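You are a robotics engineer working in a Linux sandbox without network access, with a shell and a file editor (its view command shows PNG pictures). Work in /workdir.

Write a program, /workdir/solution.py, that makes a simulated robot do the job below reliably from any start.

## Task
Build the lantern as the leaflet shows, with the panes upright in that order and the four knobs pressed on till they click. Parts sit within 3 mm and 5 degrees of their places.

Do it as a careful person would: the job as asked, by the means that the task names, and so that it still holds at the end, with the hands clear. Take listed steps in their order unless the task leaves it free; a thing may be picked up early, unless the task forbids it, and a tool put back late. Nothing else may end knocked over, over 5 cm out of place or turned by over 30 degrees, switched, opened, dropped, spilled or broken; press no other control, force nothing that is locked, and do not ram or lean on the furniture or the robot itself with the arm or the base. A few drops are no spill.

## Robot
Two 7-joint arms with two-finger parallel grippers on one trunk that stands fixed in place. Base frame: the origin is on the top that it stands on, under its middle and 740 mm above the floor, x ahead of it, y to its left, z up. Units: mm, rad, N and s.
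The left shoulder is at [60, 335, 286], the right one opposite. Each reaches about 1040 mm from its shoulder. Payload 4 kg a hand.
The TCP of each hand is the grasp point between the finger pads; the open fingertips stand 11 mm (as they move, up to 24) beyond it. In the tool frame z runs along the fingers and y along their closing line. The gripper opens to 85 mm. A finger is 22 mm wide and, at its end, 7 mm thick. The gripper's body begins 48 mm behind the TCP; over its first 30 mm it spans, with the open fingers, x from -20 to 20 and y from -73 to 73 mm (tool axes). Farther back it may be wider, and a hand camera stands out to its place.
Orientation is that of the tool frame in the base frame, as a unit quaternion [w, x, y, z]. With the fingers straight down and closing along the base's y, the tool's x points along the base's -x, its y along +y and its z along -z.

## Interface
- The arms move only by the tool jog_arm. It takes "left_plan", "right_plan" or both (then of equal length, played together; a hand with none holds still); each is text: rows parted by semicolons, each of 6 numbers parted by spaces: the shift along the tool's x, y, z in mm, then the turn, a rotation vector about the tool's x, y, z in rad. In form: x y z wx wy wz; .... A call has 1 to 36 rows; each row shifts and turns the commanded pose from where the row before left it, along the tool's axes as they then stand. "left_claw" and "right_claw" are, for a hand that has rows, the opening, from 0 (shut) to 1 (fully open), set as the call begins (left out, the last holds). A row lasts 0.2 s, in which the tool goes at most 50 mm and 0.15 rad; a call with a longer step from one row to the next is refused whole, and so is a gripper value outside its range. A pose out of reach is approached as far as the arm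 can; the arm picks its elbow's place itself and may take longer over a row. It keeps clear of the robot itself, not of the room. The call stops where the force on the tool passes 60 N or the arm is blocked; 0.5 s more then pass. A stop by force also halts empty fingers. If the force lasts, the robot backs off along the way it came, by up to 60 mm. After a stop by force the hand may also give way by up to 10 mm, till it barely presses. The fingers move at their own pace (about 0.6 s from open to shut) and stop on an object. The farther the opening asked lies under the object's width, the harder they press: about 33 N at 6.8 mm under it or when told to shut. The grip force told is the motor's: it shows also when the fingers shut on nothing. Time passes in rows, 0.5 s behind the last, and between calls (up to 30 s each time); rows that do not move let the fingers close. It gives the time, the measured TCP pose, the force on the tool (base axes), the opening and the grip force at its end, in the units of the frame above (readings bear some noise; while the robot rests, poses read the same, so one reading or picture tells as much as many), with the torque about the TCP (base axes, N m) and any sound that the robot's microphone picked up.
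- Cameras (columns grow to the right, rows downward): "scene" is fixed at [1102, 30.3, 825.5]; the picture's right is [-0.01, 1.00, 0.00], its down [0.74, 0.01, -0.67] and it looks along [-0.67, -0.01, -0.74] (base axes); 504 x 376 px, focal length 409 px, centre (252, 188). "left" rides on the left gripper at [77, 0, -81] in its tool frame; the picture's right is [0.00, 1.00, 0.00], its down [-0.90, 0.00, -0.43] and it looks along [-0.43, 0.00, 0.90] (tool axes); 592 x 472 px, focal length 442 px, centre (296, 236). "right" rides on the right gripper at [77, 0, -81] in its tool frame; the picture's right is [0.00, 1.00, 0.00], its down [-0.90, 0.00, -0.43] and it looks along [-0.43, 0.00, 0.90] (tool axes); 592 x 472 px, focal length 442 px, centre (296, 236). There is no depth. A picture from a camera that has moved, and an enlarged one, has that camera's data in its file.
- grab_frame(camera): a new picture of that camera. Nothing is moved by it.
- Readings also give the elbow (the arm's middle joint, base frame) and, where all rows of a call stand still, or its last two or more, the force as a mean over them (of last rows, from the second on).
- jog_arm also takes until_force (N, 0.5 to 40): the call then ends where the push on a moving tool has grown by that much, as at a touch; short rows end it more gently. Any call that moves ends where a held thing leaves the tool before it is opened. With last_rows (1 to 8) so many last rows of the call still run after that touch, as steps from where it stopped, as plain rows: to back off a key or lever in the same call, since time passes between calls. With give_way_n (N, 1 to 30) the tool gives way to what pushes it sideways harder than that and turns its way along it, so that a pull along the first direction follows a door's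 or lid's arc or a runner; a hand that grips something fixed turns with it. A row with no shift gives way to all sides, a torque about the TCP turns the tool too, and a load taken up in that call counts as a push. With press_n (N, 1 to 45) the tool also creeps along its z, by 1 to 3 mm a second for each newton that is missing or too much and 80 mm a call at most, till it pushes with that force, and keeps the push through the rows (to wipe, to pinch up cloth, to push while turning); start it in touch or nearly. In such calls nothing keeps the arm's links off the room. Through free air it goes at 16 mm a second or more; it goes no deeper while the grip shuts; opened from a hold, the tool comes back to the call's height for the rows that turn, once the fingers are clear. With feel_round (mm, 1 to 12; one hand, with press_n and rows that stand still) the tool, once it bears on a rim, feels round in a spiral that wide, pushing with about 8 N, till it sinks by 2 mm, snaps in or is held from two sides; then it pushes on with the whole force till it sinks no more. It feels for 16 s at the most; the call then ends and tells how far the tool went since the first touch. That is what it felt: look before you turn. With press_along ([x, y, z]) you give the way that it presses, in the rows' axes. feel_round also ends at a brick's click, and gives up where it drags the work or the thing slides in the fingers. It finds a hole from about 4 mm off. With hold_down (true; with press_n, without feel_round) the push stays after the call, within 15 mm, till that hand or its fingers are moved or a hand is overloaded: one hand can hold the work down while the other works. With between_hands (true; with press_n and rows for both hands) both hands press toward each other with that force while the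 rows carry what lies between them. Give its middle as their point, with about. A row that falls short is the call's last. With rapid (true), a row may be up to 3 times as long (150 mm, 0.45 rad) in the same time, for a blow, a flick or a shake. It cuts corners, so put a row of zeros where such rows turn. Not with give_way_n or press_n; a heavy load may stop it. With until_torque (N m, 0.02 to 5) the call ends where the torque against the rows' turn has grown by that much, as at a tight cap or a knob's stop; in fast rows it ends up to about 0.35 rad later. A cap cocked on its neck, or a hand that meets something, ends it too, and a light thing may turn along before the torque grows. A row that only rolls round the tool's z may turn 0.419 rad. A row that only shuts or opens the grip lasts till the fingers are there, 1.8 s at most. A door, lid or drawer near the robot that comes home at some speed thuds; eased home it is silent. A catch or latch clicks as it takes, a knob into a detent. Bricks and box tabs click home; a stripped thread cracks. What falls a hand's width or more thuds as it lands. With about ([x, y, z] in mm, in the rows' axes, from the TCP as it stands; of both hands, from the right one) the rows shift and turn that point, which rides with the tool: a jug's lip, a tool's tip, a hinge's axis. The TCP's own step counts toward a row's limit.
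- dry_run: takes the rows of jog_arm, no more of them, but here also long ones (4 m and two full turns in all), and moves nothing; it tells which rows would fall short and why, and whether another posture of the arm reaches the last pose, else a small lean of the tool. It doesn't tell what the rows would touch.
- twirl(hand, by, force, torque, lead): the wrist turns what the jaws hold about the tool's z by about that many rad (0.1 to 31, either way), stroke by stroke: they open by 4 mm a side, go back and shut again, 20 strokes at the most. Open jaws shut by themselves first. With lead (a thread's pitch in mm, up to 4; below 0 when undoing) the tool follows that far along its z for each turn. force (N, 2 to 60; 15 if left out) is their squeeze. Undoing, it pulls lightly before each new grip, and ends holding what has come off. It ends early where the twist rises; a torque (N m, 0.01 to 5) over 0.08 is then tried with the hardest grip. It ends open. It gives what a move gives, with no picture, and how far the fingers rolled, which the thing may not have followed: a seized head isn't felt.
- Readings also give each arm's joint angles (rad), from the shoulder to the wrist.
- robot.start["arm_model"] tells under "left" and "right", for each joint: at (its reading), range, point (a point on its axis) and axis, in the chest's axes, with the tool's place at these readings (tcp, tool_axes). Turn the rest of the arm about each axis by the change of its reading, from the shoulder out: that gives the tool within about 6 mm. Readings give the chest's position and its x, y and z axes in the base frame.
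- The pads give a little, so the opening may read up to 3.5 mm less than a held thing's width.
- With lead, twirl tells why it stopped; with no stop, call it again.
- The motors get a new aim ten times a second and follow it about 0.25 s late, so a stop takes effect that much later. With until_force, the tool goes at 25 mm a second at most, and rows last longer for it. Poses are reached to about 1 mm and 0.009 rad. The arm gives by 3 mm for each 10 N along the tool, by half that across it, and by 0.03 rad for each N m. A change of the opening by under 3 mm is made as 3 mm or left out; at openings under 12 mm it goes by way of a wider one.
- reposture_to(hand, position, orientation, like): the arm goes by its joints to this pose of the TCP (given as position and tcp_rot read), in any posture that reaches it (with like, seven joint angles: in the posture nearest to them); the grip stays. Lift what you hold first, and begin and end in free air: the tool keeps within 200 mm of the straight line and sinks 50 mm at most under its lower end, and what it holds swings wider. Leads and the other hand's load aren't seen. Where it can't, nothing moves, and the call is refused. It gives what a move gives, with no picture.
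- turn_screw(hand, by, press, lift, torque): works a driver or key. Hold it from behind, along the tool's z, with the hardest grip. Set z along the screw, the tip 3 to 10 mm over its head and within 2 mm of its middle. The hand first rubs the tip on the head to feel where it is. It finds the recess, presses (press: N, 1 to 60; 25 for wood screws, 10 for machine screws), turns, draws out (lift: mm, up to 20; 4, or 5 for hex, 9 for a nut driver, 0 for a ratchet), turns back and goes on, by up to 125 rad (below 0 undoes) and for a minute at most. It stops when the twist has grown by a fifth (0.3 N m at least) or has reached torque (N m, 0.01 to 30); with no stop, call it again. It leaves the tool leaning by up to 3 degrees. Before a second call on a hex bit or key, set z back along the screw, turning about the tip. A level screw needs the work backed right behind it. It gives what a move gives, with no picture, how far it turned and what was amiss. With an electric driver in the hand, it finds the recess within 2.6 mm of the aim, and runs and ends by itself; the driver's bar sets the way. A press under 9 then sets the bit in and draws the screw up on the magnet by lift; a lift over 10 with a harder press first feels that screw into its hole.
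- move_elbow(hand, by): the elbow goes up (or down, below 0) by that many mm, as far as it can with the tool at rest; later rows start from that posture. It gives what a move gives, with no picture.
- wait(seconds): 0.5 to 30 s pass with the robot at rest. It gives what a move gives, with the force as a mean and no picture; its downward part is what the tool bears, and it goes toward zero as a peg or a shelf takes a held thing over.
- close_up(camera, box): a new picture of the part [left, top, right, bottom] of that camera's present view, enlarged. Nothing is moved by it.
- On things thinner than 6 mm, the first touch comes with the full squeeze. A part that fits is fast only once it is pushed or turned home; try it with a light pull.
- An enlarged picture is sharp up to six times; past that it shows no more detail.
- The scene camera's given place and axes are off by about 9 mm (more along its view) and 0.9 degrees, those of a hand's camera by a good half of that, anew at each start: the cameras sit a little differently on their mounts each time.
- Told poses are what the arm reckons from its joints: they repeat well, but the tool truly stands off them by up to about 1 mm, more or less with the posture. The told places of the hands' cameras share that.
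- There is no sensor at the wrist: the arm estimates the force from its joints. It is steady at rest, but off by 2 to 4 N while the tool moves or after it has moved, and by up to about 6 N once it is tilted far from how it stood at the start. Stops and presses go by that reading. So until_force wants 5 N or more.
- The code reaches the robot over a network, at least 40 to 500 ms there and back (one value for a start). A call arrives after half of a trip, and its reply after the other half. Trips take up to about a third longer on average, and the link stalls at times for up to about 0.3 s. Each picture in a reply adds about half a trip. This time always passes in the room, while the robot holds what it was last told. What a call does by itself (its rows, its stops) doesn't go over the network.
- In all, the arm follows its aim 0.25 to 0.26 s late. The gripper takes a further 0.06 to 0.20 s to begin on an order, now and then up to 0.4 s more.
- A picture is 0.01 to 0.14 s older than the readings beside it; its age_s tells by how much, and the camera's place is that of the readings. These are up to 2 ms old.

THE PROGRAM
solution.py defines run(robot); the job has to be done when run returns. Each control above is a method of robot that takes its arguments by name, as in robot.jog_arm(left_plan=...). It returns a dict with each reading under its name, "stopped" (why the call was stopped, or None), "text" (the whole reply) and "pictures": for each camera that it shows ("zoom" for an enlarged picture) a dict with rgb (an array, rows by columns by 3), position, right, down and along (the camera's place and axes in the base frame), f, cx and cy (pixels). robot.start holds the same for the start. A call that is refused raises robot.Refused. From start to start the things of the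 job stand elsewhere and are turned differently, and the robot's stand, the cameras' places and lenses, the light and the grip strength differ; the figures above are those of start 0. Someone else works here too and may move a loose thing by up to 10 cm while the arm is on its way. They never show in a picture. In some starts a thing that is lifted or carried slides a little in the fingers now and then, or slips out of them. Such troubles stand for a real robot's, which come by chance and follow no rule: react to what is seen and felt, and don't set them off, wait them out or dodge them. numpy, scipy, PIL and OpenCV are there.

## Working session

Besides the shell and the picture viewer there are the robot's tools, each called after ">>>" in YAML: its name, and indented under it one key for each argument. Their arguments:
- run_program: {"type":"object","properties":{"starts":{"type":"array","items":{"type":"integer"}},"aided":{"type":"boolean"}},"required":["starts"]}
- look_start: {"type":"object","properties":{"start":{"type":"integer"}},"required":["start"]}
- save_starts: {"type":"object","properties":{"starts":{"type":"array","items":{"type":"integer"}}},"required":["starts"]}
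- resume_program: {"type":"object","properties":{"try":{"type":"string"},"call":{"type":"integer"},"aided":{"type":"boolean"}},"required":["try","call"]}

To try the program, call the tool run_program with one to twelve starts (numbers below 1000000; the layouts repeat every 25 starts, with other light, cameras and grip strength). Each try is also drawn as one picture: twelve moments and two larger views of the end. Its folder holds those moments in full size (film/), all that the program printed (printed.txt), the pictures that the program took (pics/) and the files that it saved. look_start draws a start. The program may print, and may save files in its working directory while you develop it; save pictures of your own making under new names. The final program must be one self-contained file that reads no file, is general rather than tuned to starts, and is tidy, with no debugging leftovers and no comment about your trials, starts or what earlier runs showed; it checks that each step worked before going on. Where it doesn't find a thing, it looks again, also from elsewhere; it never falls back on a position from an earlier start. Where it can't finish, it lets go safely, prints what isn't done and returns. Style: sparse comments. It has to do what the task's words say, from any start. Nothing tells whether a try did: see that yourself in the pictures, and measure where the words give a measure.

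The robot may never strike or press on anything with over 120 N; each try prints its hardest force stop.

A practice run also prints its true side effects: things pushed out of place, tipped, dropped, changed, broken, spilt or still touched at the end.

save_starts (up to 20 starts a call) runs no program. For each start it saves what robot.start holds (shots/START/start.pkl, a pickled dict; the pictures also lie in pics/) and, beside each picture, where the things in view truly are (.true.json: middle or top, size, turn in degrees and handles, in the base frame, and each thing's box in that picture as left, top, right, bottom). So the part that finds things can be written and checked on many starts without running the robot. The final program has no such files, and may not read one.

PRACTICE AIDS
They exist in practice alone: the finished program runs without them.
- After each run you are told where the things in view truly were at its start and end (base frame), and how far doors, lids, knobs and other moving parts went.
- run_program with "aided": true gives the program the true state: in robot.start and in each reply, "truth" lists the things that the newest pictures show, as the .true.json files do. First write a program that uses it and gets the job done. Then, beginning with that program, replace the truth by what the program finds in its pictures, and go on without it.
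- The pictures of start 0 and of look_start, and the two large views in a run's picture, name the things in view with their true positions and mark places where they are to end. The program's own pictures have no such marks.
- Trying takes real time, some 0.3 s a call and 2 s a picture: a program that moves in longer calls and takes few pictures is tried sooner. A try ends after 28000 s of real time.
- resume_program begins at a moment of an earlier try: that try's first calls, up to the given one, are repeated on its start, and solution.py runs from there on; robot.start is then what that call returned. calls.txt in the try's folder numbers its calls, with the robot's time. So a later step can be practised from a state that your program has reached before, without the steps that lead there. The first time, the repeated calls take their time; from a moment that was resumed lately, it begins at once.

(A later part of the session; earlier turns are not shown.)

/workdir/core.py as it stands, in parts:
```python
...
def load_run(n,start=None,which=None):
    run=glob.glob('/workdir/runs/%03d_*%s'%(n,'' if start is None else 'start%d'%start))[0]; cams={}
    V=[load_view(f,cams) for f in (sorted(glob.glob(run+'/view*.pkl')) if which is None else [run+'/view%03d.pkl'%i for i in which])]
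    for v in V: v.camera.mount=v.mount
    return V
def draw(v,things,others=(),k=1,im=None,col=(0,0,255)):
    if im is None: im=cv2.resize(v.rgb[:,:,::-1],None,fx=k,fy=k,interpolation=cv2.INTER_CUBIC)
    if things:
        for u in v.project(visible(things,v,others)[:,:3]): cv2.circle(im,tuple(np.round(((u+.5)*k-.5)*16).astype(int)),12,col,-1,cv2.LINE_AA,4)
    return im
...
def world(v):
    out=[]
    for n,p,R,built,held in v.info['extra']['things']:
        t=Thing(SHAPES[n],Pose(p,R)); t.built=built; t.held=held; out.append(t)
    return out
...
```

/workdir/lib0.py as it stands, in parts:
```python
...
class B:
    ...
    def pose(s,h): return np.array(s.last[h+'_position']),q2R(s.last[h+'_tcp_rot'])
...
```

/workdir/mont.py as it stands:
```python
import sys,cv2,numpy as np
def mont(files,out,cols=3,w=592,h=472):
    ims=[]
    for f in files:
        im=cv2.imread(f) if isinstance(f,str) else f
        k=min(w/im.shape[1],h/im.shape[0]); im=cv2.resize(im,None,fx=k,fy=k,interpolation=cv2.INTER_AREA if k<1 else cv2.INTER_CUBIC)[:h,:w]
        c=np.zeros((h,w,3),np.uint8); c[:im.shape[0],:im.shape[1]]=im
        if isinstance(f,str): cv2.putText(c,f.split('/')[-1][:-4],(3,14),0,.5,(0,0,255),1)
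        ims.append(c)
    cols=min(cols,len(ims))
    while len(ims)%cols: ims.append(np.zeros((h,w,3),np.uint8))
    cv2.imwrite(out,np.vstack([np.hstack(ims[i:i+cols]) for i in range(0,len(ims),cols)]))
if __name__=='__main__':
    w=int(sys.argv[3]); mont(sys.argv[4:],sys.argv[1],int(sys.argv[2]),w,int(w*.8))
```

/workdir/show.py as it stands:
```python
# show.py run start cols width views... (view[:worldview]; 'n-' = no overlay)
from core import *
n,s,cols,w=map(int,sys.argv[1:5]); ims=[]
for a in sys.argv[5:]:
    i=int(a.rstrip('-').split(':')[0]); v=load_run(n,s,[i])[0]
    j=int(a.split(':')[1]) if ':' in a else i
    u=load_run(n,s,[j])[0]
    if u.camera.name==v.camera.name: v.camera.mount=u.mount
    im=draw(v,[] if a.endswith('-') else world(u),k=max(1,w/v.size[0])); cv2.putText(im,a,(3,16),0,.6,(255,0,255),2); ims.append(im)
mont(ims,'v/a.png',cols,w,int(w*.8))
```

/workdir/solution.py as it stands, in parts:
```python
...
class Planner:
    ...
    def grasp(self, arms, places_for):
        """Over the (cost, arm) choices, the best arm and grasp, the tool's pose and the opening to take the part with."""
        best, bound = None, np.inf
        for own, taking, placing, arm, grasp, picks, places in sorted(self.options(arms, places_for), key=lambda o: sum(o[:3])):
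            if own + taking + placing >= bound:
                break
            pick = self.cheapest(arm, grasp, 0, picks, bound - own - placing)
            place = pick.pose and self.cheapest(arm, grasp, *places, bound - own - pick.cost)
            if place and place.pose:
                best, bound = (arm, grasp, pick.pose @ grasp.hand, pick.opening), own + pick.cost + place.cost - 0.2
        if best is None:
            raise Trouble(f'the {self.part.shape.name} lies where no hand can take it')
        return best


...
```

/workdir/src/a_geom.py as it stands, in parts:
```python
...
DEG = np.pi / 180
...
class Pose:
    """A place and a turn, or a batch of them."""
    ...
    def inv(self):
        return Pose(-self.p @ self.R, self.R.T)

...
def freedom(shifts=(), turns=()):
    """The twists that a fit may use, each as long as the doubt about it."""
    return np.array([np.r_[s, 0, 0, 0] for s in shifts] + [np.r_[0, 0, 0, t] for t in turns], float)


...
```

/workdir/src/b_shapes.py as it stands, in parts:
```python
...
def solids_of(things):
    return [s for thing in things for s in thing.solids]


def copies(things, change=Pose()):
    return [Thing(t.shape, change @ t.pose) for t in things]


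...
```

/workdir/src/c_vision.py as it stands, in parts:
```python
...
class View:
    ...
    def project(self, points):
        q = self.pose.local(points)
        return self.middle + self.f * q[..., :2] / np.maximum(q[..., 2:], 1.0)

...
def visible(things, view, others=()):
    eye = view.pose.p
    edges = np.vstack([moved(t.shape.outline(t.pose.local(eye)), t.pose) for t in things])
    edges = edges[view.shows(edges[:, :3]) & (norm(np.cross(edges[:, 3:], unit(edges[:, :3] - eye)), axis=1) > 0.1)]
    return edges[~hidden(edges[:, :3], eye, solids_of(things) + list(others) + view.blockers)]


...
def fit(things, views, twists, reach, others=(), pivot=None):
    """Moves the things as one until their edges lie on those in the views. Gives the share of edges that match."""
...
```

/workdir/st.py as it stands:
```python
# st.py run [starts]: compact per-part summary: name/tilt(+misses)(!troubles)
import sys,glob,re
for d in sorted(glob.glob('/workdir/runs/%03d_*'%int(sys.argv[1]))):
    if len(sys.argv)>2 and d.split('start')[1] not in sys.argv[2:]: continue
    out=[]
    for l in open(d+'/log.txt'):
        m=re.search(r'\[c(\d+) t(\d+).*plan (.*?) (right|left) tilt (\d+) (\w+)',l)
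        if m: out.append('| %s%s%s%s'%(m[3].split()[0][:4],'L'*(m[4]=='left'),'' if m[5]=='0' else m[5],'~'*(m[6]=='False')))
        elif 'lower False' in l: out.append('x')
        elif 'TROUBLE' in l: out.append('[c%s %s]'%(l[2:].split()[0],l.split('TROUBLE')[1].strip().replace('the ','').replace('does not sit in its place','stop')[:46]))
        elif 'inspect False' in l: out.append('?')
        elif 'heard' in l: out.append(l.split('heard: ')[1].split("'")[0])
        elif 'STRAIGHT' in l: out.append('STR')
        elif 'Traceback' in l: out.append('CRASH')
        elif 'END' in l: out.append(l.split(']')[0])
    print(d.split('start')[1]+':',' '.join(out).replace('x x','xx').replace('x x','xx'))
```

```bash
cd /workdir; grep -hv "^ " /tmp/a0.txt /tmp/a1.txt | grep -v " ok " | cut -c1-120; python3 st.py 21 | sed 's/right arm found no free way/noway/g; s/lies where no hand can take it/nohand/g; s/slipped out of fingers/slip/g' | cut -c1-2300
```

```text
8 FAIL at 6: the blossom pane lies where no hand can take it t532 cpu70 maxplan7.4 takes 24 {'drop post': 1, 'post stop'
12 FAIL at 8: the leaf pane lies where no hand can take it t919 cpu75 maxplan5.5 takes 36 {'drop tealight': 1, 'tealight
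16 FAIL at 4: the post does not sit in its place t632 cpu72 maxplan6.8 takes 17 {'drop post': 2, 'post stop': 13, 'str1.
20 FAIL at 5: the post lies where no hand can take it t389 cpu67 maxplan7.9 takes 18 {'drop post': 1, 'str1.4': 1, 'post
24 FAIL at 8: the leaf pane lies where no hand can take it t861 cpu49 maxplan5.4 takes 34 {'drop post': 2, 'post stop': 
1 FAIL at 4: the post does not sit in its place t1116 cpu132 maxplan12.8 takes 31 {'drop post': 3, 'post stop': 26}
9 FAIL at 5: the post does not sit in its place t781 cpu78 maxplan5.8 takes 21 {'tealight stop': 1, 'drop post': 2, 'pos
13 FAIL at 8: the leaf pane does not sit in its place t1104 cpu77 maxplan5.8 takes 27 {'drop post': 1, 'post stop': 4, '
19 FAIL at 8: the leaf pane lies where no hand can take it t646 cpu74 maxplan6.9 takes 27 {'drop post': 2, 'post stop': 
10: STR | teal7 | post [c96 TESTDROP post c[ 418.5 -158.3  112.3] yaw8.0 l] [c97 post slip] | post x [c131 post stop] | post xxxxxxxxxx [c214 post does not go in] | post [c252 TESTDROP post c[ 425.8 -176.2  198.5] yaw18.2 ] thud [c253 post slip] ? ? ? ? ? | post135 STR [c321 noway] ? STR ? ? STR ? ? ? ? ? ? [c442 post nohand] [c451 post nohand] ? ? ? STR ? ? STR ? ? ? ? [c568 post nohand] STR ? ? ? ? ? ? ? STR ? ? STR ? ? ? ? ? ? [c751 post nohand] ? ? ? ? ? ? ? STR STR ? ? ? ? ? ? ? ? ? ? ? ? ? ? [c990 no post was found] | post45 [c1015 post slip] STR ? ? ? ? ? ? STR ? STR STR ? STR [c1132 post nohand] ? ? ? ? ? ? ? ? ? ? STR ? STR ? ? ? ? ? ? ? ? ? ? [c1368 no post was found] ? ? ? ? ? ? ? ? ? [c1480 post nohand] [c1489 post nohand] [c1498 post nohand] ? ? ? ? ? ? ? ? ? ? ? ? ? ? ? [c1672 post nohand] [c1672 post nohand] [c1674 t3351 v535
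12: | teal7 | post [c92 TESTDROP post c[ 350.  -143.9  108.6] yaw-3.4 ] [c93 post slip] | post | post | post8 xxxxx [c226 post does not go in] [c229 TESTDROP post c[ 496.6 -118.5  204.6] yaw-174.] thud [c230 post slip] | post90 [c262 post stop] | post90 xxxxxxxxxxxx [c343 post has shifted in fingers] [c352 post stop] | post112 [c377 post stop] | post90 [c402 post stop] | post90 [c427 post stop] | post90 [c453 post stop] | post90 xxxxxxxxx [c519 post has shifted in fingers] [c528 post stop] | post45 ? ? ? ? ? ? STR STR ? STR STR | post120 [c658 noway] ? STR ? ? ? ? ? ? STR ? ? STR ? STR STR | post15 [c788 post is no longer where it was seen] STR STR | post112 STR [c805 noway] STR ? STR STR STR STR STR ? STR STR ? STR ? STR ? ? ? ? ? ? ? STR ? STR ? ? ? ? ? ? ? ? ? ? | postL82 [c1110 post is no longer where it was seen] ? ? ? STR STR ? STR ? ? ? ? ? ? ? | postL128 [c1254 left arm found no free way] STR STR ? ? STR ? STR ? ? ? ? ? ? ? ? STR STR ? STR STR ? ? ? ? ? ? ? ? ? ? ? [c1551 no post was found] STR ? STR ? STR ? | postL120 [c1627 post is no longer where it was seen] ? ? ? STR ? ? ? ? ? ? ? ? | post135 [c1763 noway] ? ? STR STR ? ? ? ? ? ? ? ? ? STR STR STR ? STR STR ? ? ? ? ? ? [c2001 post nohand] ? ? ? STR ? ? ? ? ? ? ? ? STR ? STR ? ? ? ? ? ? ? ? ? ? ? [c2252 no post was found] ? ? STR ? ? ? ? ? ? ? ? STR STR ? STR STR ? ? ? ? ? ? ? ? ? ? ? [c2503 no post was found] ? ? ? ? ? ? ? ? STR ? ? | post113 [c2625 noway] ? STR ? STR | postL120 [c2651 left arm found no free way] STR STR ? ? ? STR ? ? ? ? ? ? ? ? STR STR | post112 [c2781 noway] [c2781 noway] [c2783 t6006 v783
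2: | teal | post [c90 TESTDROP post c[ 376.1 -152.4  111.7] yaw8.6 l] [c91 post slip] | post | post xx | post8 xx ? ? | post90 [c243 TESTDROP post c[ 441.2 -307.6  207.8] yaw149.4] thud [c244 post slip] STR | post98 [c278 post stop] | post90 [c303 post stop] | post90 [c328 post stop] | post120 [c353 post stop] | post75 [c378 post stop] | post112 [c404 post stop] | post90 [c429 post stop] | post82 [c455 post stop] | post45 x | blos [c513 TESTDROP blossom pane c[ 617.4 -155.6  213.7] ] thud [c514 blossom pane slip] | blos90 [c537 noway] [c549 blossom pane stop] | blos90 [c566 blossom pane slip] ? ? | blos128 [c613 blossom pane has shifted in fingers] [c622 there is no place for blossom pane] | blos60 ? ? [c669 base was not where it had been seen] [c674 blossom pane has shifted in fingers] [c683 blossom pane is not seen in fingers] [c701 blossom pane has shifted in fingers] [c706 blossom pane has shifted in fingers] [c714 blossom pane stop] | blos52 [c737 blossom pane slip] ? ? ? ? ? ? ? ? | blos52 STR | sun [c859 sun pane slip] | sun | leaf [c911 TESTDROP leaf pane c[ 585.6 -160.9  214.7] yaw] thud [c912 leaf pane slip] | leaf45 [c941 fingers did not close well on leaf pane] | leaf45 [c951 leaf pane is no longer where it was seen] | leaf112 [c973 leaf pane has shifted in fingers] [c977 there is no place for leaf pane] | leaf75 [c1003 leaf pane stop] | leaf90 [c1020 leaf pane slip] | leaf90 [c1044 leaf pane slip] | leaf128 [c1072 leaf pane has shifted in fingers] [c1081 leaf pane stop] | leaf90 [c1106 leaf pane stop] | leaf90 [c1123 leaf pane slip] | leaf128 [c1156 leaf pane stop] | leaf90 [c1173 leaf pane slip] [c1173 leaf pane slip] [c1176 t2098 v292
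20: | teal7 | post [c90 TESTDROP post c[ 374.7 -174.2  115.1] yaw-3.2 ] [c91 post slip] | post | post STR | post8 ? | post98 [c216 fingers did not close well on post] [c228 post nohand] [c237 post nohand] [c246 post nohand] [c255 post nohand] [c265 post nohand] [c274 post nohand] [c283 post nohand] [c292 post nohand] [c301 post nohand] [c311 post nohand] [c320 post nohand] [c329 post nohand] [c338 post nohand] [c338 post nohand] [c340 t607 v102
```

```bash
cd /workdir; grep "inspect\|plan\|took\|PUT" runs/021_start20/log.txt | sed -n '16,24p' | cut -c1-150; echo; grep "inspect\|plan\|took\|PUT\|TROUB" runs/021_start10/log.txt | sed -n '10,40p' | cut -c1-150; python3 - <<'E'
import cv2,glob,numpy as np
ims=[]
for s in (2,10,12,20):
    im=cv2.imread(sorted(glob.glob('runs/021_start%d/film/*.png'%s))[-1]); h,w=im.shape[:2]; ims.append(cv2.resize(im[int(h*.25):int(h*.85),int(w*.25):int(w*.75)],(400,360),interpolation=cv2.INTER_CUBIC))
cv2.imwrite('v/a.png',np.hstack(ims))
E
```

```text
[c131 t225 v38] plan post right tilt 0 True [ 0. -0. 90.] 30 [260.81   0.87 105.84   0.     0.    -0.93] cpu 49
[c139 t244 v39] took post c[ 228.1 -131.2   98.7] yaw-3.4 lean0.2/-47 width 15.9 31.8
[c153 t267 v45] PUT True post c[ 426.9 -244.7   73.4] yaw-4.5 lean0.3/-4 [-0.27  0.12  0.32] [-0.    0.28 -0.65]
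[c166 t295 v48] inspect True post c[ 176.3 -128.3   68.1] yaw-2.7 lean0.1/65
[c166 t295 v48] plan post right tilt 8 True [ 0.    1.83 97.88] 30 [271.97   1.12 113.62  -0.05   0.12   0.4 ] cpu 56
[c174 t311 v49] took post c[ 176.1 -128.    98. ] yaw-3.2 lean0.2/-104 width 15.9 31.9
[c188 t335 v55] PUT True post c[ 432.9 -161.4   73. ] yaw-94.1 lean0.2/3 [0.16 0.17 0.6 ] [-0.25 -0.03 -0.45]
[c199 t348 v59] inspect False post c[ 404.8 -321.4   60.7] yaw-116.6 lean140.0/153
[c208 t364 v62] inspect True post c[ 372.8 -254.    23.6] yaw102.2 lean104.3/-91

[c94 t177 v27] took post c[ 378.6 -135.6   98.6] yaw0.3 lean0.4/56 width 16.1 43.8
[c96 t178 v27] TROUBLE TESTDROP post c[ 418.5 -158.3  112.3] yaw8.0 lean0.0/-172
[c97 t180 v27] TROUBLE the post slipped out of the fingers
[c106 t189 v30] inspect True post c[ 326.  -135.3   68.4] yaw-0.9 lean0.2/-29
[c106 t189 v30] plan post right tilt 0 True [ 0. -0. 90.] 30 [330.31   0.63 106.04   0.     0.    -0.64] cpu 44
[c114 t206 v31] took post c[ 326.3 -135.8   98.8] yaw-0.6 lean0.4/-72 width 16.1 43.9
[c131 t228 v39] PUT False post c[ 458.4 -147.    75.2] yaw-66.7 lean0.3/127 [0.72 0.2  2.95] [ 0.08 -0.32 -0.68]
[c131 t228 v39] TROUBLE the post does not sit in its place
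[c141 t240 v42] inspect True post c[ 457.8 -146.7   72.1] yaw-66.0 lean0.4/-57
[c150 t256 v45] inspect True post c[ 274.6 -135.5   68.1] yaw0.7 lean0.7/-173
[c150 t256 v45] plan post right tilt 0 True [ 0. -0. 90.] 30 [286.21   0.74 105.7   -0.01  -0.01  -0.73] cpu 56
[c158 t273 v46] took post c[ 275.4 -134.5   98.3] yaw0.1 lean0.6/-169 width 16.1 43.7
[c214 t345 v74] TROUBLE the post does not go in
[c232 t373 v82] PUT True post c[ 569.  -188.5   73.6] yaw115.2 lean0.1/-88 [0.37 0.09 1.2 ] [-0.02 -0.05  0.86]
[c242 t388 v85] inspect True post c[ 221.9 -135.5   68.4] yaw-0.2 lean0.2/69
[c242 t388 v85] plan post right tilt 0 True [ 0. -0. 90.] 30 [254.47   0.88 106.02  -0.     0.    -0.88] cpu 70
[c250 t405 v86] took post c[ 222.1 -135.8   98.7] yaw0.0 lean0.5/166 width 16.1 43.8
[c252 t408 v86] TROUBLE TESTDROP post c[ 425.8 -176.2  198.5] yaw18.2 lean0.3/73
[c253 t410 v86] TROUBLE the post slipped out of the fingers
[c268 t429 v91] inspect False post c[ 457.3 -242.3    7.9] yaw16.2 lean90.0/-74
[c277 t444 v94] inspect False post c[ 462.  -261.1    7.9] yaw17.2 lean90.0/-73
[c287 t464 v98] inspect False post c[ 519.1 -285.3   67.7] yaw-86.4 lean140.0/-176
[c296 t479 v101] inspect False post c[ 504.9 -293.6   49.1] yaw70.8 lean45.0/-19
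[c308 t505 v105] inspect False post c[   6.7 -264.7   65.1] yaw81.4 lean45.0/-9
[c318 t528 v108] inspect True post c[ -50.9 -171.    55.8] yaw179.8 lean170.8/78
[c318 t528 v108] plan post right tilt 135 True [16.26  0.   74.81] 30 [375.37   2.79  33.12  -0.4    0.73   0.28] cpu 121
[c321 t554 v108] TROUBLE the right arm found no free way
[c330 t573 v111] inspect False post c[ -50.9 -171.    55.8] yaw179.8 lean170.8/78
[c351 t628 v116] inspect False post c[ -69.2 -319.3   60.7] yaw159.0 lean140.0/69
[c362 t653 v119] inspect False post c[-64.4 -46.9  16.9] yaw1.3 lean90.0/-89
[c380 t698 v124] inspect False post c[ 449.5 -224.3    7.9] yaw-164.5 lean90.0/106
```

View /workdir/v/a.png

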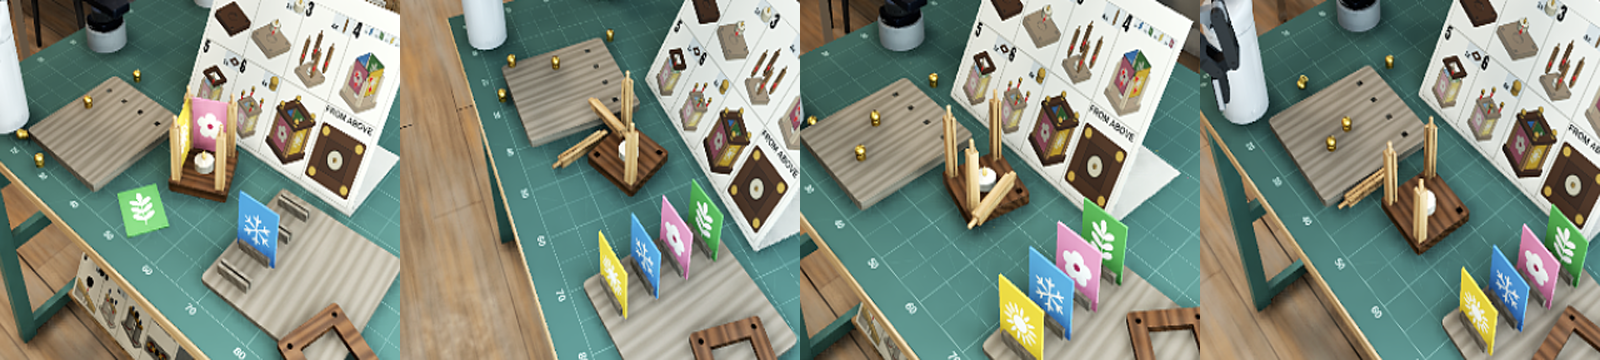

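```bash
cd /workdir && cat > seg.sh <<'E'
#!/bin/bash
# seg.sh run start c0 c1 pattern
awk -v a=$3 -v b=$4 '{c=substr($1,3)+0} c>=a&&c<=b' /workdir/runs/$(printf %03d $1)_start$2/log.txt | grep "$5" | sed 's/ t[0-9]* / /; s/  */ /g; s/\[ /[/g; s/ \]/]/g; s/ drift.*//' | cut -c1-${6:-150}
E
chmod +x seg.sh; ./seg.sh 21 10 158 232 "gauge\|hole\|lower True\|TROUB\|watch" | awk 'NR<14||NR%3==0||/lower|TROUB/'; echo; ./seg.sh 21 12 170 226 "gauge\|hole\|off \[" | awk 'NR<22'
```

```text
[c163 v48] watch 2 base c[513.8 -167.8 9.7] yaw114.0 lean0.0/0 [0.73, 0.61]
[c163 v48] gauge 2 0.78 [-0.78 -0.15 -3.99] [-0.37 -0.87 0.13]
[c167 v50] watch 2 base c[513.6 -167.9 9.7] yaw113.9 lean0.0/0 [0.75, 0.64]
[c167 v50] gauge 2 0.77 [-1.41 -0.11 0.15] [-0.3 -1.03 0.73]
[c170 v52] watch 2 base c[513.8 -168. 9.8] yaw113.9 lean0.0/0 [0.77, 0.67]
[c170 v52] gauge 2 0.8 [-1.33 -0.14 0.14] [-0.22 -1. 0.92]
[c174 v54] watch 2 base c[513.8 -168.1 9.7] yaw114.0 lean0.0/0 [0.77, 0.68]
[c174 v54] gauge 2 0.8 [-1.34 -0.14 0.08] [-0.19 -1.09 1.02]
[c174 v54] hole [-0.43 0.18 0.] last miss [-0.44 -0.85 -1.9] sight [-0.35 -0.17 -0.92]
[c178 v56] watch 2 base c[514. -167.9 9.5] yaw114.0 lean0.0/0 [0.77, 0.68]
[c178 v56] gauge 2 0.8 [-1.37 -0.15 0.17] [-0.16 -1.18 1.14]
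[c178 v56] hole [-0.07 0.03 -0.] last miss [-0.84 -0.38 -1.96] sight [-0.35 -0.17 -0.92]
[c182 v58] watch 2 base c[513.9 -167.7 9.4] yaw114.0 lean0.0/0 [0.77, 0.68]
[c182 v58] hole [0.46 -0.22 0.] last miss [-0.47 0.19 -1.23] sight [-0.35 -0.17 -0.92]
[c186 v60] hole [0.13 0.36 -0.] last miss [0.57 -0.36 -0.43] sight [-0.35 -0.17 -0.92]
[c190 v62] hole [0.38 0.47 0.] last miss [-0.68 0.54 -1.36] sight [-0.35 -0.17 -0.92]
[c194 v64] hole [0.6 0.49 0.] last miss [-0.37 0.48 -0.97] sight [-0.35 -0.17 -0.92]
[c198 v66] hole [0.49 0.14 0.] last miss [0.91 1.34 -0.63] sight [-0.35 -0.17 -0.92]
[c201 v68] hole [0.44 0.18 -0.] last miss [0.91 1.34 -0.63] sight [-0.34 -0.17 -0.93]
[c205 v70] hole [0.03 -0.83 0.] last miss [0.08 0.31 -0.53] sight [-0.34 -0.17 -0.93]
[c209 v72] hole [0.88 0.26 -0.] last miss [-0.24 -1.22 -1.62] sight [-0.34 -0.17 -0.93]
[c213 v74] hole [-1.42 -0.34 -0.] last miss [1.03 0.85 -0.3] sight [-0.34 -0.17 -0.93]
[c214 v74] TROUBLE the post does not go in
[c220 v76] gauge 2 0.73 [-1.08 -0.32 -3.2] [-0.04 0.19 1.66]
[c227 v80] watch 2 base c[513.8 -168. 9.6] yaw114.2 lean0.0/0 [0.74, 0.5]
[c228 v80] lower True [0.08 0.57 0.4] [0.16 0.15 -0.13]
[c232 v82] watch 2 base c[513.7 -167.8 9.7] yaw114.3 lean0.0/0 [0.7, 0.57]

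[c178 v51] gauge 2 0.73 [3.47 0.13 -2.8] [0.18 -1.85 0.27]
[c178 v51] off [-0.23 0.89 161.2] [-1.6 0.35 -0.2]
[c182 v53] gauge 2 0.75 [2.16 0.2 -2.47] [0.21 -1.24 0.38]
[c182 v53] off [0.79 -1.64 17.91] [0.46 -0.05 -0.16]
[c185 v55] gauge 2 0.76 [1.81 0.17 -2.06] [0.19 -1.08 0.42]
[c185 v55] off [0.03 -0.46 17.58] [0.59 -0.09 -0.16]
[c189 v57] gauge 2 0.77 [1.58 0.14 -1.75] [0.09 -0.94 0.39]
[c189 v57] hole [0.66 -0.25 0.] last miss [-0.22 0.46 5.63] sight [-0.45 0.12 -0.88]
[c189 v57] off [0.02 -0.22 23.43] [0.8 -0.11 -0.11]
[c192 v59] gauge 2 0.77 [1.56 0.15 -1.74] [0.13 -0.95 0.42]
[c192 v59] hole [0.74 -0.19 0.] last miss [-0.22 0.46 5.63] sight [-0.46 0.12 -0.88]
[c192 v59] off [0.59 -0.6 17.48] [0.67 -0.17 -0.17]
[c196 v61] gauge 2 0.76 [1.78 0.14 -1.92] [0.1 -1.01 0.4]
[c196 v61] hole [0.74 -0.41 0.] last miss [1.24 0.35 5.6] sight [-0.45 0.12 -0.88]
[c196 v61] off [-0.61 0.15 23.71] [0.74 -0.08 -0.1]
[c199 v63] gauge 2 0.75 [1.58 0.15 -1.76] [0.12 -1. 0.4]
[c199 v63] hole [0.52 -0.25 -0.] last miss [1.24 0.35 5.6] sight [-0.46 0.12 -0.88]
[c199 v63] off [0.25 0.33 18.24] [0.68 -0.13 -0.22]
[c203 v65] gauge 2 0.74 [1.68 0.13 -1.89] [0.1 -1. 0.47]
[c203 v65] hole [0.26 -0.54 -0.] last miss [0.93 -0.24 6.05] sight [-0.45 0.12 -0.88]
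[c203 v65] off [-0.02 0.31 24.52] [0.75 -0.1 -0.26]
```

```bash
cd /workdir && ./seg.sh 21 10 208 232 "gauge\|off \[\|lower\|PUT"; ./seg.sh 21 10 114 131 "gauge\|lower\|PUT"; ./seg.sh 21 10 0 100 "calibrate" | tail -1; python3 show.py 21 10 3 530 51:53 52:53 79:81
```

```text
[c209 v72] gauge 2 0.79 [-1.35 -0.16 0.03] [-0.1 -1.41 1.3]
[c209 v72] off [-0.92 -1.8 18.23] [0.14 -0.5 0.14]
[c211 v72] lower False [0.16 0.59 -0.3]
[c213 v74] gauge 2 0.79 [-1.33 -0.15 0.01] [-0.11 -1.41 1.25]
[c213 v74] off [3.5 -0.29 17.26] [0.14 -0.49 0.17]
[c220 v76] gauge 2 0.73 [-1.08 -0.32 -3.2] [-0.04 0.19 1.66]
[c220 v76] off [-1.44 0.72 159.72] [-0.1 -0.52 -2.42]
[c224 v78] gauge 2 0.74 [1.79 -0.45 0.93] [-0.43 -1.78 1.4]
[c224 v78] off [-1.12 -1.68 11.36] [-0.53 2.23 0.97]
[c227 v80] gauge 2 0.85 [1.31 -0.51 -0.78] [-0.39 -1.84 1.55]
[c227 v80] off [-0.61 0.03 19.06] [0.17 -0.04 -0.01]
[c228 v80] lower True [0.08 0.57 0.4] [0.16 0.15 -0.13]
[c232 v82] PUT True post c[569. -188.5 73.6] yaw115.2 lean0.1/-88 [0.37 0.09 1.2] [-0.02 -0.05 0.86]
[c119 v33] gauge 2 0.86 [-1.29 -0.14 -2.15] [-0.18 1.1 0.2]
[c122 v35] gauge 2 0.91 [-0.94 -0.17 -0.96] [-0.13 0.7 0.49]
[c124 v35] lower False [0.43 -0.08 0.12]
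[c126 v37] gauge 2 0.91 [-0.88 -0.21 -0.69] [-0.15 0.57 0.58]
[c127 v37] lower True [0.15 0.01 1.71] [0.14 0.45 -0.6]
[c131 v39] PUT False post c[458.4 -147. 75.2] yaw-66.7 lean0.3/127 [0.72 0.2 2.95] [0.08 -0.32 -0.68]
[c31 v8] calibrate [0.05 0.07 0.34 0.24 0.18 0.34] [-1.74 3.92 3.24] [0.4 -0.11 -0.08] base c[513.9 -168. 9.7] yaw114.1 lean0.0/0
```

View /workdir/v/a.png

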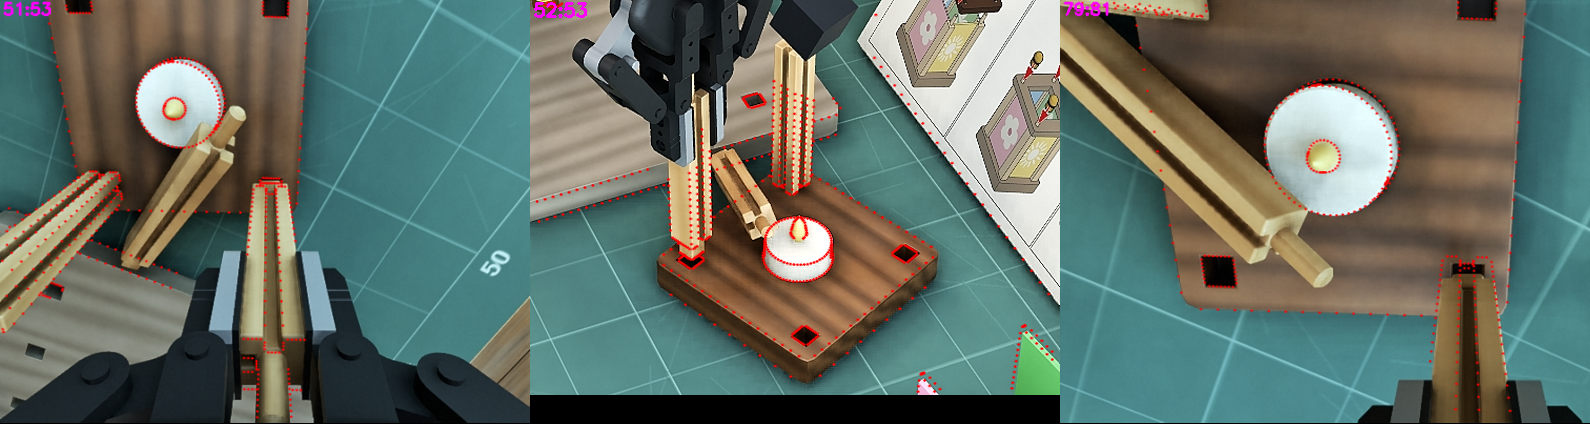

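```bash
cd /workdir && cat > tg.py <<'E'
from core import *
def setup(n,s,i):
    V=load_run(n,s,[i,i+1,i+2,i+3]); W0=world(V[0]); W=world(V[2]); near,far=V[:2]; far.camera.mount=V[3].mount
    t0,t2=Pose(*V[0].info['extra']['tool']),Pose(*V[2].info['extra']['tool'])
    part=[t for t in W if t.held][0]; part.pose=t0@t2.inv()@part.pose
    return near,far,part,W,t0
if __name__=='__main__':
    near,far,part,W,tool=setup(21,10,51); o=solids_of([t for t in W if t is not part]); ax=tool.R.T; piv=tool@(Z*12)
    firm=freedom(ax*[[.7],[.4],[.7]],ax*.6*DEG); ims=[]
    for dx in (-2,-1,0,1,2,3,4):
        t=copies([part],Pose(tool.x*dx)); fit(t,[near,far],firm/2,1.2,o,piv); sh=fit(t,[near,far],firm/2,1.2,o,piv)
        print(dx,round(sh,3),(t[0].pose@(Z*90)-part.pose@(Z*90))@tool.R,(t[0].pose.p-part.pose.p)@tool.R,[round(fit(copies(t),[v],firm/100,1,o),2) for v in (near,far)],[len(visible(t,v,o)) for v in (near,far)])
        if dx in (0,3):
            im=draw(far,t+[W[0]],o,k=4); u=(far.project(part.pose.p)*4).astype(int); ims.append(im[u[1]-330:u[1]+130,u[0]-170:u[0]+170])
    im=draw(far,[],k=4); ims.append(im[u[1]-330:u[1]+130,u[0]-170:u[0]+170])
    im=draw(near,[part,W[0]],k=4); u=(near.project(part.pose.p)*4).astype(int); ims.append(im[u[1]-130:u[1]+330,u[0]-170:u[0]+170])
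    cv2.imwrite('v/a.png',np.hstack(ims))
E
python3 tg.py
```

```text
-2 0.79 [-0.24 -0.01  0.19] [ 0.01 -0.06  0.2 ] [0.7, 0.91] [143, 101]
-1 0.795 [-0.09 -0.01  0.1 ] [-0.03 -0.04  0.1 ] [0.7, 0.92] [143, 101]
0 0.796 [-0. -0.  0.] [-0.   -0.01  0.  ] [0.71, 0.92] [143, 101]
1 0.795 [ 0.09 -0.   -0.1 ] [ 0.02  0.02 -0.1 ] [0.71, 0.92] [143, 101]
2 0.786 [ 0.35  0.01 -0.3 ] [ 0.05  0.1  -0.31] [0.71, 0.89] [143, 104]
3 0.471 [ 3.32 -0.12 -0.08] [ 3.66 -0.11 -0.08] [0.6, 0.32] [156, 113]
4 0.484 [ 3.62 -0.13 -0.3 ] [ 3.83 -0.07 -0.3 ] [0.59, 0.34] [156, 113]
```

View /workdir/v/a.png

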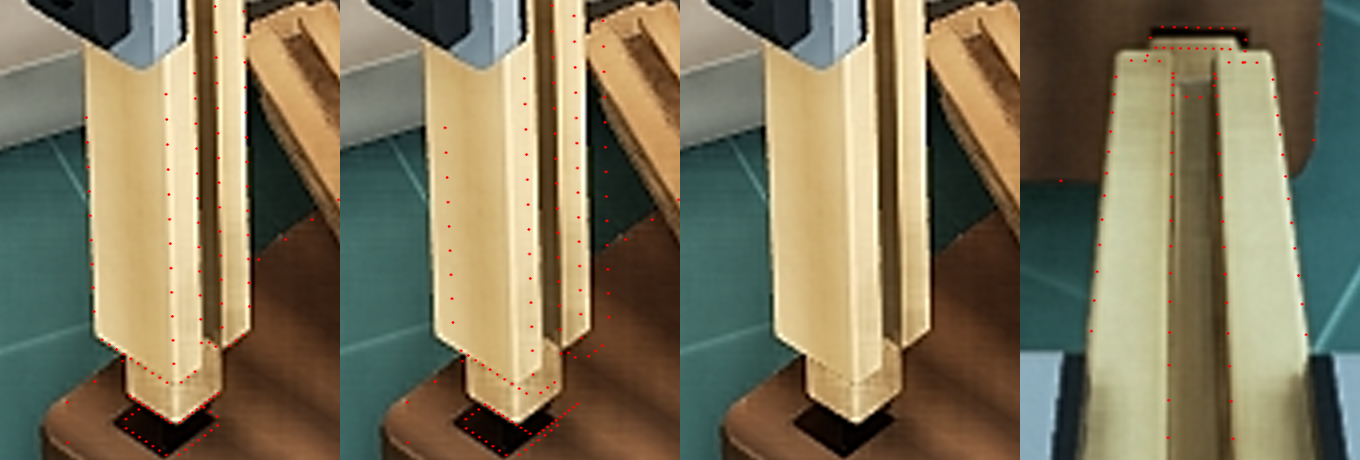

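```bash
cd /workdir && for a in "12 262 352" "12 453 528" "2 100 243" "2 455 500"; do set -- $a; ./seg.sh 21 $1 $2 $3 "hole\|lower True\|plan\|gauge" 200 | awk '/gauge/{g=$0;next} /hole/{sub(/.*last miss /,""); sub(/ sight.*/,""); if($0!=p)printf "%s ",$0; p=$0; next} /plan/{print substr($0,1,110); next} {print "\n  " g " => " $0}'; done; ./seg.sh 21 2 513 870 "plan\|took\|TROUB\|gauge\|PUT\|inspect True\|lower\|left the" 135
```

```text
[c271 v87] plan post right tilt 90 True [20.5 -0. 84.] 30 [331.44 -0.06 28.17 0.02 0.01 0.58] cpu 81
[0.68 0.16 8.72] [-0.28 -0.43 8.3] [-0.45 0.81 8.36] [-0.24 -0.05 9.34] [0.02 -0.72 9.24] [0.05 0.91 8.76] [-1.01 -0.03 8.73] [0.77 0.6 10.15] [0.7 -0.79 9.88] [-0.88 -0.83 9.05] [-0.91 0.1 10.19] 
  [c348 v102] gauge 1 0.94 [0.08 0.07 0.04] [0. -0.32 -0.] => [c350 v102] lower True [-1.94 -0.21 -0.24] [0.17 0.6 -0.16]
[c462 v125] plan post right tilt 90 True [20.5 0. 84.] 30 [422.58 -0.02 28.09 -0.02 -0.01 -2.6] cpu 115
[-0.45 0.27 9.34] [-1.57 0.56 9.53] [-1.61 -0.3 8.64] [-1.24 -0.68 7.75] [0.56 -0.23 8.12] [-0.21 -0.36 7.6] [-2.62 0.33 8.56] [0.44 0.21 7.48] 
  [c524 v137] gauge 1 0.87 [0.04 -0.1 -0.09] [0.03 -0.08 0.06] => [c526 v137] lower True [0.39 0.23 -0.59] [-0.46 -0.35 -0.51]
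[c100 v28] plan post right tilt 0 True [0. -0. 90.] 30 [291.62 0.73 105.33 -0. 0. -0.75] cpu 42

  [c116 v33] gauge 2 0.83 [0.67 -0.32 -0.4] [-0.38 -0.48 -0.44] => [c117 v33] lower True [-0.8 -0.23 0.17] [-0.5 0.68 0.16]
[c131 v38] plan post right tilt 0 True [0. -0. 90.] 30 [255.31 0.87 105.61 -0. 0. -0.88] cpu 49
[0.07 -0.38 -1.53] [-0.37 -0.01 -1.98] 
  [c156 v47] gauge 2 0.79 [0.26 -0.13 -0.85] [-0.04 -0.05 0.62] => [c157 v47] lower True [-0.3 0.11 0.21] [0.21 0.11 -0.59]
[c171 v52] plan post right tilt 8 True [0. 1.83 97.88] 30 [262.6 1.12 113.74 -0.05 0.12 0.42] cpu 57
[0.13 -0.01 -1.59] [-0.52 0.34 -2.24] 
  [c196 v61] gauge 2 0.83 [0.21 -0.19 1.19] [-0.16 -0.22 -0.64] => [c197 v61] lower True [0.82 0.75 0.37] [-0.3 -0.02 0.65]
[c233 v74] plan post right tilt 90 True [18. -0. 12.] 30 [365.66 0.47 44.91 -0.01 -0.02 2.46] cpu 83
[c464 v120] plan post right tilt 45 True [19.45 0. 93.55] 30 [388.03 -0.74 27.55 0.76 0.18 -1.36] cpu 138
[0.38 0.32 -1.72] 
  [c492 v131] gauge 2 0.67 [-0.63 -0.4 0.64] [-0.52 -0.45 0.18] => [c493 v131] lower True [-0.03 -0.34 0.71] [-0.07 0.05 -0.25]
[c513 v136] TROUBLE TESTDROP blossom pane c[617.4 -155.6 213.7] yaw-171.7 lean1.3/-76
[c514 v136] TROUBLE the blossom pane slipped out of the fingers
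[c526 v140] inspect True blossom pane c[562.3 -130. 14.1] yaw-140.8 lean86.5/128
[c526 v140] plan blossom pane right tilt 90 True [-0. -16.33 61.] 85.0 [625.17 0.41 30.48 -0.01 0.27 -1.3] cpu 148
[c537 v141] took blossom pane c[562.5 -128.7 40.9] yaw39.5 lean86.1/128 width 75.1 36.2
[c537 v141] TROUBLE the right arm found no free way
[c545 v142] gauge 1 0.93 [0.48 -0.16 -3.48] [0.17 0.65 0.75]
[c547 v142] lower True [-0.02 1.15 0.56] [0.04 -0.16 -0.17]
[c549 v142] PUT False blossom pane c[409.9 -340.2 2.4] yaw90.2 lean90.0/-180 [-151.85 62.75 -17.37] [-88.27 20.5 -20.78]
[c549 v142] TROUBLE the blossom pane does not sit in its place
[c555 v144] inspect True blossom pane c[410.2 -340.6 1.7] yaw90.3 lean90.1/-180
[c555 v144] plan blossom pane right tilt 90 True [0. 16.33 61.] 85.0 [338.37 -0.03 17.99 -0. -0. -3.11] cpu 151
[c566 v145] jog_arm stopped in row 4 (right hand): the held thing left the tool; the commanded pose is now the measured one []
[c566 v145] TROUBLE the blossom pane slipped out of the fingers
[c598 v156] inspect True blossom pane c[410.4 -340.7 1.7] yaw-90.2 lean89.8/180
[c598 v156] plan blossom pane right tilt 128 True [-0. -19.65 48.79] 85.0 [540.87 -0.02 21.39 -0.01 0.66 0.02] cpu 161
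[c609 v157] took blossom pane c[408.3 -339.8 28.9] yaw89.6 lean90.1/180 width 74.8 4.6
[c613 v158] gauge 1 0.97 [0. -0. -0.] [0. 0. 0.]
[c613 v158] TROUBLE the blossom pane has shifted in the fingers
[c622 v158] TROUBLE there is no place for the blossom pane
[c629 v160] inspect True blossom pane c[529.7 -298.8 1.8] yaw-86.2 lean90.0/-176
[c629 v160] plan blossom pane right tilt 60 True [-0. -19.64 87.64] 82 [277.48 0.07 21.46 -0.01 -0.52 -0.01] cpu 165
[c640 v161] took blossom pane c[529.9 -297.5 28.7] yaw93.7 lean89.9/-176 width 74.8 4.2
[c669 v171] inspect True lantern c[484.9 -158.5 68.7] yaw25.7 lean0.0/0
[c669 v171] TROUBLE the base was not where it had been seen
[c674 v173] gauge 2 0.74 [0. 0. 0.] [0. 0. 0.]
[c674 v173] TROUBLE the blossom pane has shifted in the fingers
[c679 v175] gauge 2 0.77 [1.2 0.06 -0.44] [-0.02 -1.25 -0.12]
[c683 v177] TROUBLE the blossom pane is not seen in the fingers
[c689 v179] gauge 2 0.41 [0.55 0.28 -0.47] [0.39 -0.03 -0.27]
[c693 v181] gauge 2 0.45 [-0.01 0.02 -1.38] [1.55 -0.37 -1.51]
[c697 v183] gauge 2 0.48 [-0.93 -0.57 -1.96] [2.55 -0.53 -2.59]
[c701 v185] gauge 2 0.73 [0. -0. 0.] [0. 0. 0.]
[c701 v185] TROUBLE the blossom pane has shifted in the fingers
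[c706 v186] gauge 1 0.96 [0. -0. 0.] [0. 0. 0.]
[c706 v186] TROUBLE the blossom pane has shifted in the fingers
[c710 v187] gauge 1 0.96 [0.05 -0.02 0.01] [-0.03 -0.13 0.03]
[c712 v187] lower True [-0. 2.88 0.52] [-0.09 0.14 -0.02]
[c714 v187] PUT False blossom pane c[434.9 -383.3 0.5] yaw149.9 lean90.1/-120 [-148.84 65.32 -19.35] [-87.38 -25.78 25.71]
[c714 v187] TROUBLE the blossom pane does not sit in its place
[c720 v189] inspect True blossom pane c[435.3 -383.8 1.7] yaw149.9 lean90.0/-120
[c720 v189] plan blossom pane right tilt 52 True [0. 19.65 90.21] 85.0 [361.15 -0.77 21.34 0.64 0.16 -1.32] cpu 192
[c731 v190] took blossom pane c[435.6 -383.1 29.9] yaw-30.3 lean90.2/-120 width 74.0 0.0
[c737 v192] TROUBLE the blossom pane slipped out of the fingers
[c810 v217] inspect True blossom pane c[436.8 -384.8 1.9] yaw-31.8 lean90.3/-122
[c810 v217] plan blossom pane right tilt 52 True [0. 19.65 90.21] 85.0 [356.6 -0.78 21.36 0.64 0.14 -1.35] cpu 218
[c820 v218] jog_arm stopped in row 4 (right hand): the held thing left the tool; the commanded pose is now the measured one []
[c823 v218] took blossom pane c[437.2 -383.8 29.6] yaw-31.7 lean90.5/-122 width 75.1 16.6
[c829 v220] gauge 2 0.79 [-0.28 -1.16 -1.] [0.92 -0.99 1.06]
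[c832 v222] gauge 2 0.79 [-2.45 -1.11 -1.98] [0.9 0.69 1.01]
[c835 v224] gauge 2 0.79 [-2.53 -1.16 -1.88] [0.83 0.65 1.01]
[c836 v224] lower True [0.32 -0.11 -2.23] [-0.18 -0.07 -0.15]
[c840 v226] PUT True blossom pane c[466.4 -120.6 67.9] yaw-152.9 lean0.2/58 [0.04 -0.12 -1.3] [0.13 -0.21 0.66]
[c849 v228] inspect True sun pane c[672.5 -294.4 57.8] yaw2.3 lean1.7/-90
[c849 v228] plan sun pane right tilt 0 True [-0. 0. 92.] 17 [612.77 0.04 100.27 0.03 -0. -0.] cpu 223
[c857 v229] took sun pane c[672.9 -293.9 87.9] yaw-178.2 lean1.8/-96 width 2.9 32.1
[c859 v229] jog_arm stopped in row 4 (right hand): the held thing left the tool; the commanded pose is now the measured one []
[c859 v229] TROUBLE the sun pane slipped out of the fingers
```

```bash
cd /workdir
./seg.sh 21 2 912 1180 "took\|TROUB\|left the\|gauge" 110 | grep -v "does not sit" | head -24; ./seg.sh 21 10 253 280 "likeliest\|inspect\|sight" 170;  ./seg.sh 21 10 309 318 "likeliest" 170 | tail -1; ./seg.sh 21 20 190 228 "likeliest\|inspect" 120 | tail -9; python3 show.py 21 10 4 400 89- 90- 91- 106:109 && cp v/a.png v/b.png && python3 show.py 21 20 4 400 60:63 61:63 62:63 64:67 && python3 -c "
import cv2,numpy as np
cv2.imwrite('v/a.png',np.vstack([cv2.imread('v/b.png'),cv2.imread('v/a.png')]))"
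```

```text
[c912 v245] TROUBLE the leaf pane slipped out of the fingers
[c941 v250] TROUBLE the fingers did not close well on the leaf pane
[c951 v253] TROUBLE the leaf pane is no longer where it was seen
[c968 v256] took leaf pane c[591.7 -195. 44.] yaw152.6 lean95.2/-116 width 75.1 3.1
[c973 v257] gauge 1 0.96 [0. 0. -0.] [0. 0. 0.]
[c973 v257] TROUBLE the leaf pane has shifted in the fingers
[c977 v257] TROUBLE there is no place for the leaf pane
[c994 v260] jog_arm stopped in row 4 (right hand): the held thing left the tool; the commanded pose is now the
[c995 v260] took leaf pane c[473.8 -320.9 29.9] yaw90.9 lean90.3/-179 width 74.8 2.6
[c999 v261] gauge 1 0.98 [-0.07 -0.12 -2.53] [-0.03 -0.21 0.44]
[c1020 v264] jog_arm stopped in row 5 (right hand): the held thing left the tool; the commanded pose is now th
[c1020 v264] TROUBLE the leaf pane slipped out of the fingers
[c1044 v269] jog_arm stopped in row 5 (right hand): the held thing left the tool; the commanded pose is now th
[c1044 v269] TROUBLE the leaf pane slipped out of the fingers
[c1067 v274] jog_arm stopped in row 4 (right hand): the held thing left the tool; the commanded pose is now th
[c1068 v274] took leaf pane c[451.4 -319.1 31.3] yaw89.3 lean89.6/179 width 74.8 3.7
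[c1072 v275] gauge 1 0.95 [0. 0. -0.] [0. 0. 0.]
[c1072 v275] TROUBLE the leaf pane has shifted in the fingers
[c1077 v276] gauge 1 0.98 [0.13 0.04 -0.46] [0.02 -2.38 0.]
[c1098 v279] took leaf pane c[458. -344.9 28.4] yaw120.3 lean90.2/-150 width 74.8 4.4
[c1102 v280] gauge 1 0.91 [-0.02 -0.17 -2.58] [-0.06 -0.14 0.15]
[c1123 v283] jog_arm stopped in row 4 (right hand): the held thing left the tool; the commanded pose is now th
[c1123 v283] TROUBLE the leaf pane slipped out of the fingers
[c1147 v288] jog_arm stopped in row 4 (right hand): the held thing left the tool; the commanded pose is now th
[c253 v86] sightings []
[c259 v88] sightings ['post c[457.3 -242.3 7.9] yaw16.2 lean90.0/-74', 'post c[462. -261.1 7.9] yaw17.2 lean90.0/-73']
[c268 v91] likeliest 3 post c[457.8 -242. 8.] yaw14.6 lean90.1/-75 0.71 0.21
[c268 v91] likeliest 9 post c[457.8 -242. 8.1] yaw-39.0 lean90.1/-75 0.75 0.19
[c268 v91] likeliest 9 post c[457.8 -242. 8.1] yaw-39.0 lean90.1/-75 0.75 0.19
[c268 v91] inspect False post c[457.3 -242.3 7.9] yaw16.2 lean90.0/-74
[c277 v94] likeliest 3 post c[462.5 -260.6 7.9] yaw14.7 lean90.1/-75 0.39 0.22
[c277 v94] likeliest 9 post c[460. -251.1 7.9] yaw-165.3 lean89.9/105 0.46 0.23
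[c277 v94] likeliest 9 post c[460. -251.1 7.9] yaw-165.3 lean89.9/105 0.46 0.23
[c277 v94] likeliest 9 post c[460. -251.1 7.9] yaw-165.3 lean89.9/105 0.46 0.23
[c277 v94] inspect False post c[462. -261.1 7.9] yaw17.2 lean90.0/-73
[c278 v95] sightings ['post c[519.1 -285.3 67.7] yaw-86.4 lean140.0/-176', 'post c[504.9 -293.6 49.1] yaw70.8 lean45.0/-19']
[c318 v108] likeliest 9 post c[-50.9 -171. 55.8] yaw179.8 lean170.8/78 0.4 0.36
[c199 v59] inspect False post c[404.8 -321.4 60.7] yaw-116.6 lean140.0/153
[c208 v62] likeliest 3 post c[373.9 -251.6 22.6] yaw-4.4 lean108.4/-92 0.4 0.83
[c208 v62] likeliest 9 post c[372.8 -251.7 23.5] yaw-0.9 lean107.8/-92 0.52 0.86
[c208 v62] likeliest 9 post c[373. -247.3 25.3] yaw-83.0 lean71.3/89 0.52 0.87
[c208 v62] likeliest 9 post c[372.8 -254. 23.6] yaw102.2 lean104.3/-91 0.6 0.87
[c208 v62] inspect True post c[372.8 -254. 23.6] yaw102.2 lean104.3/-91
[c228 v66] likeliest 3 post c[371.2 -252.1 7.8] yaw-0.1 lean89.8/-90 0.75 0.93
[c228 v66] likeliest 9 post c[371.2 -252.1 7.8] yaw-0.1 lean89.8/-90 0.75 0.93
[c228 v66] inspect True post c[371.2 -252.1 7.8] yaw-0.1 lean89.8/-90
```

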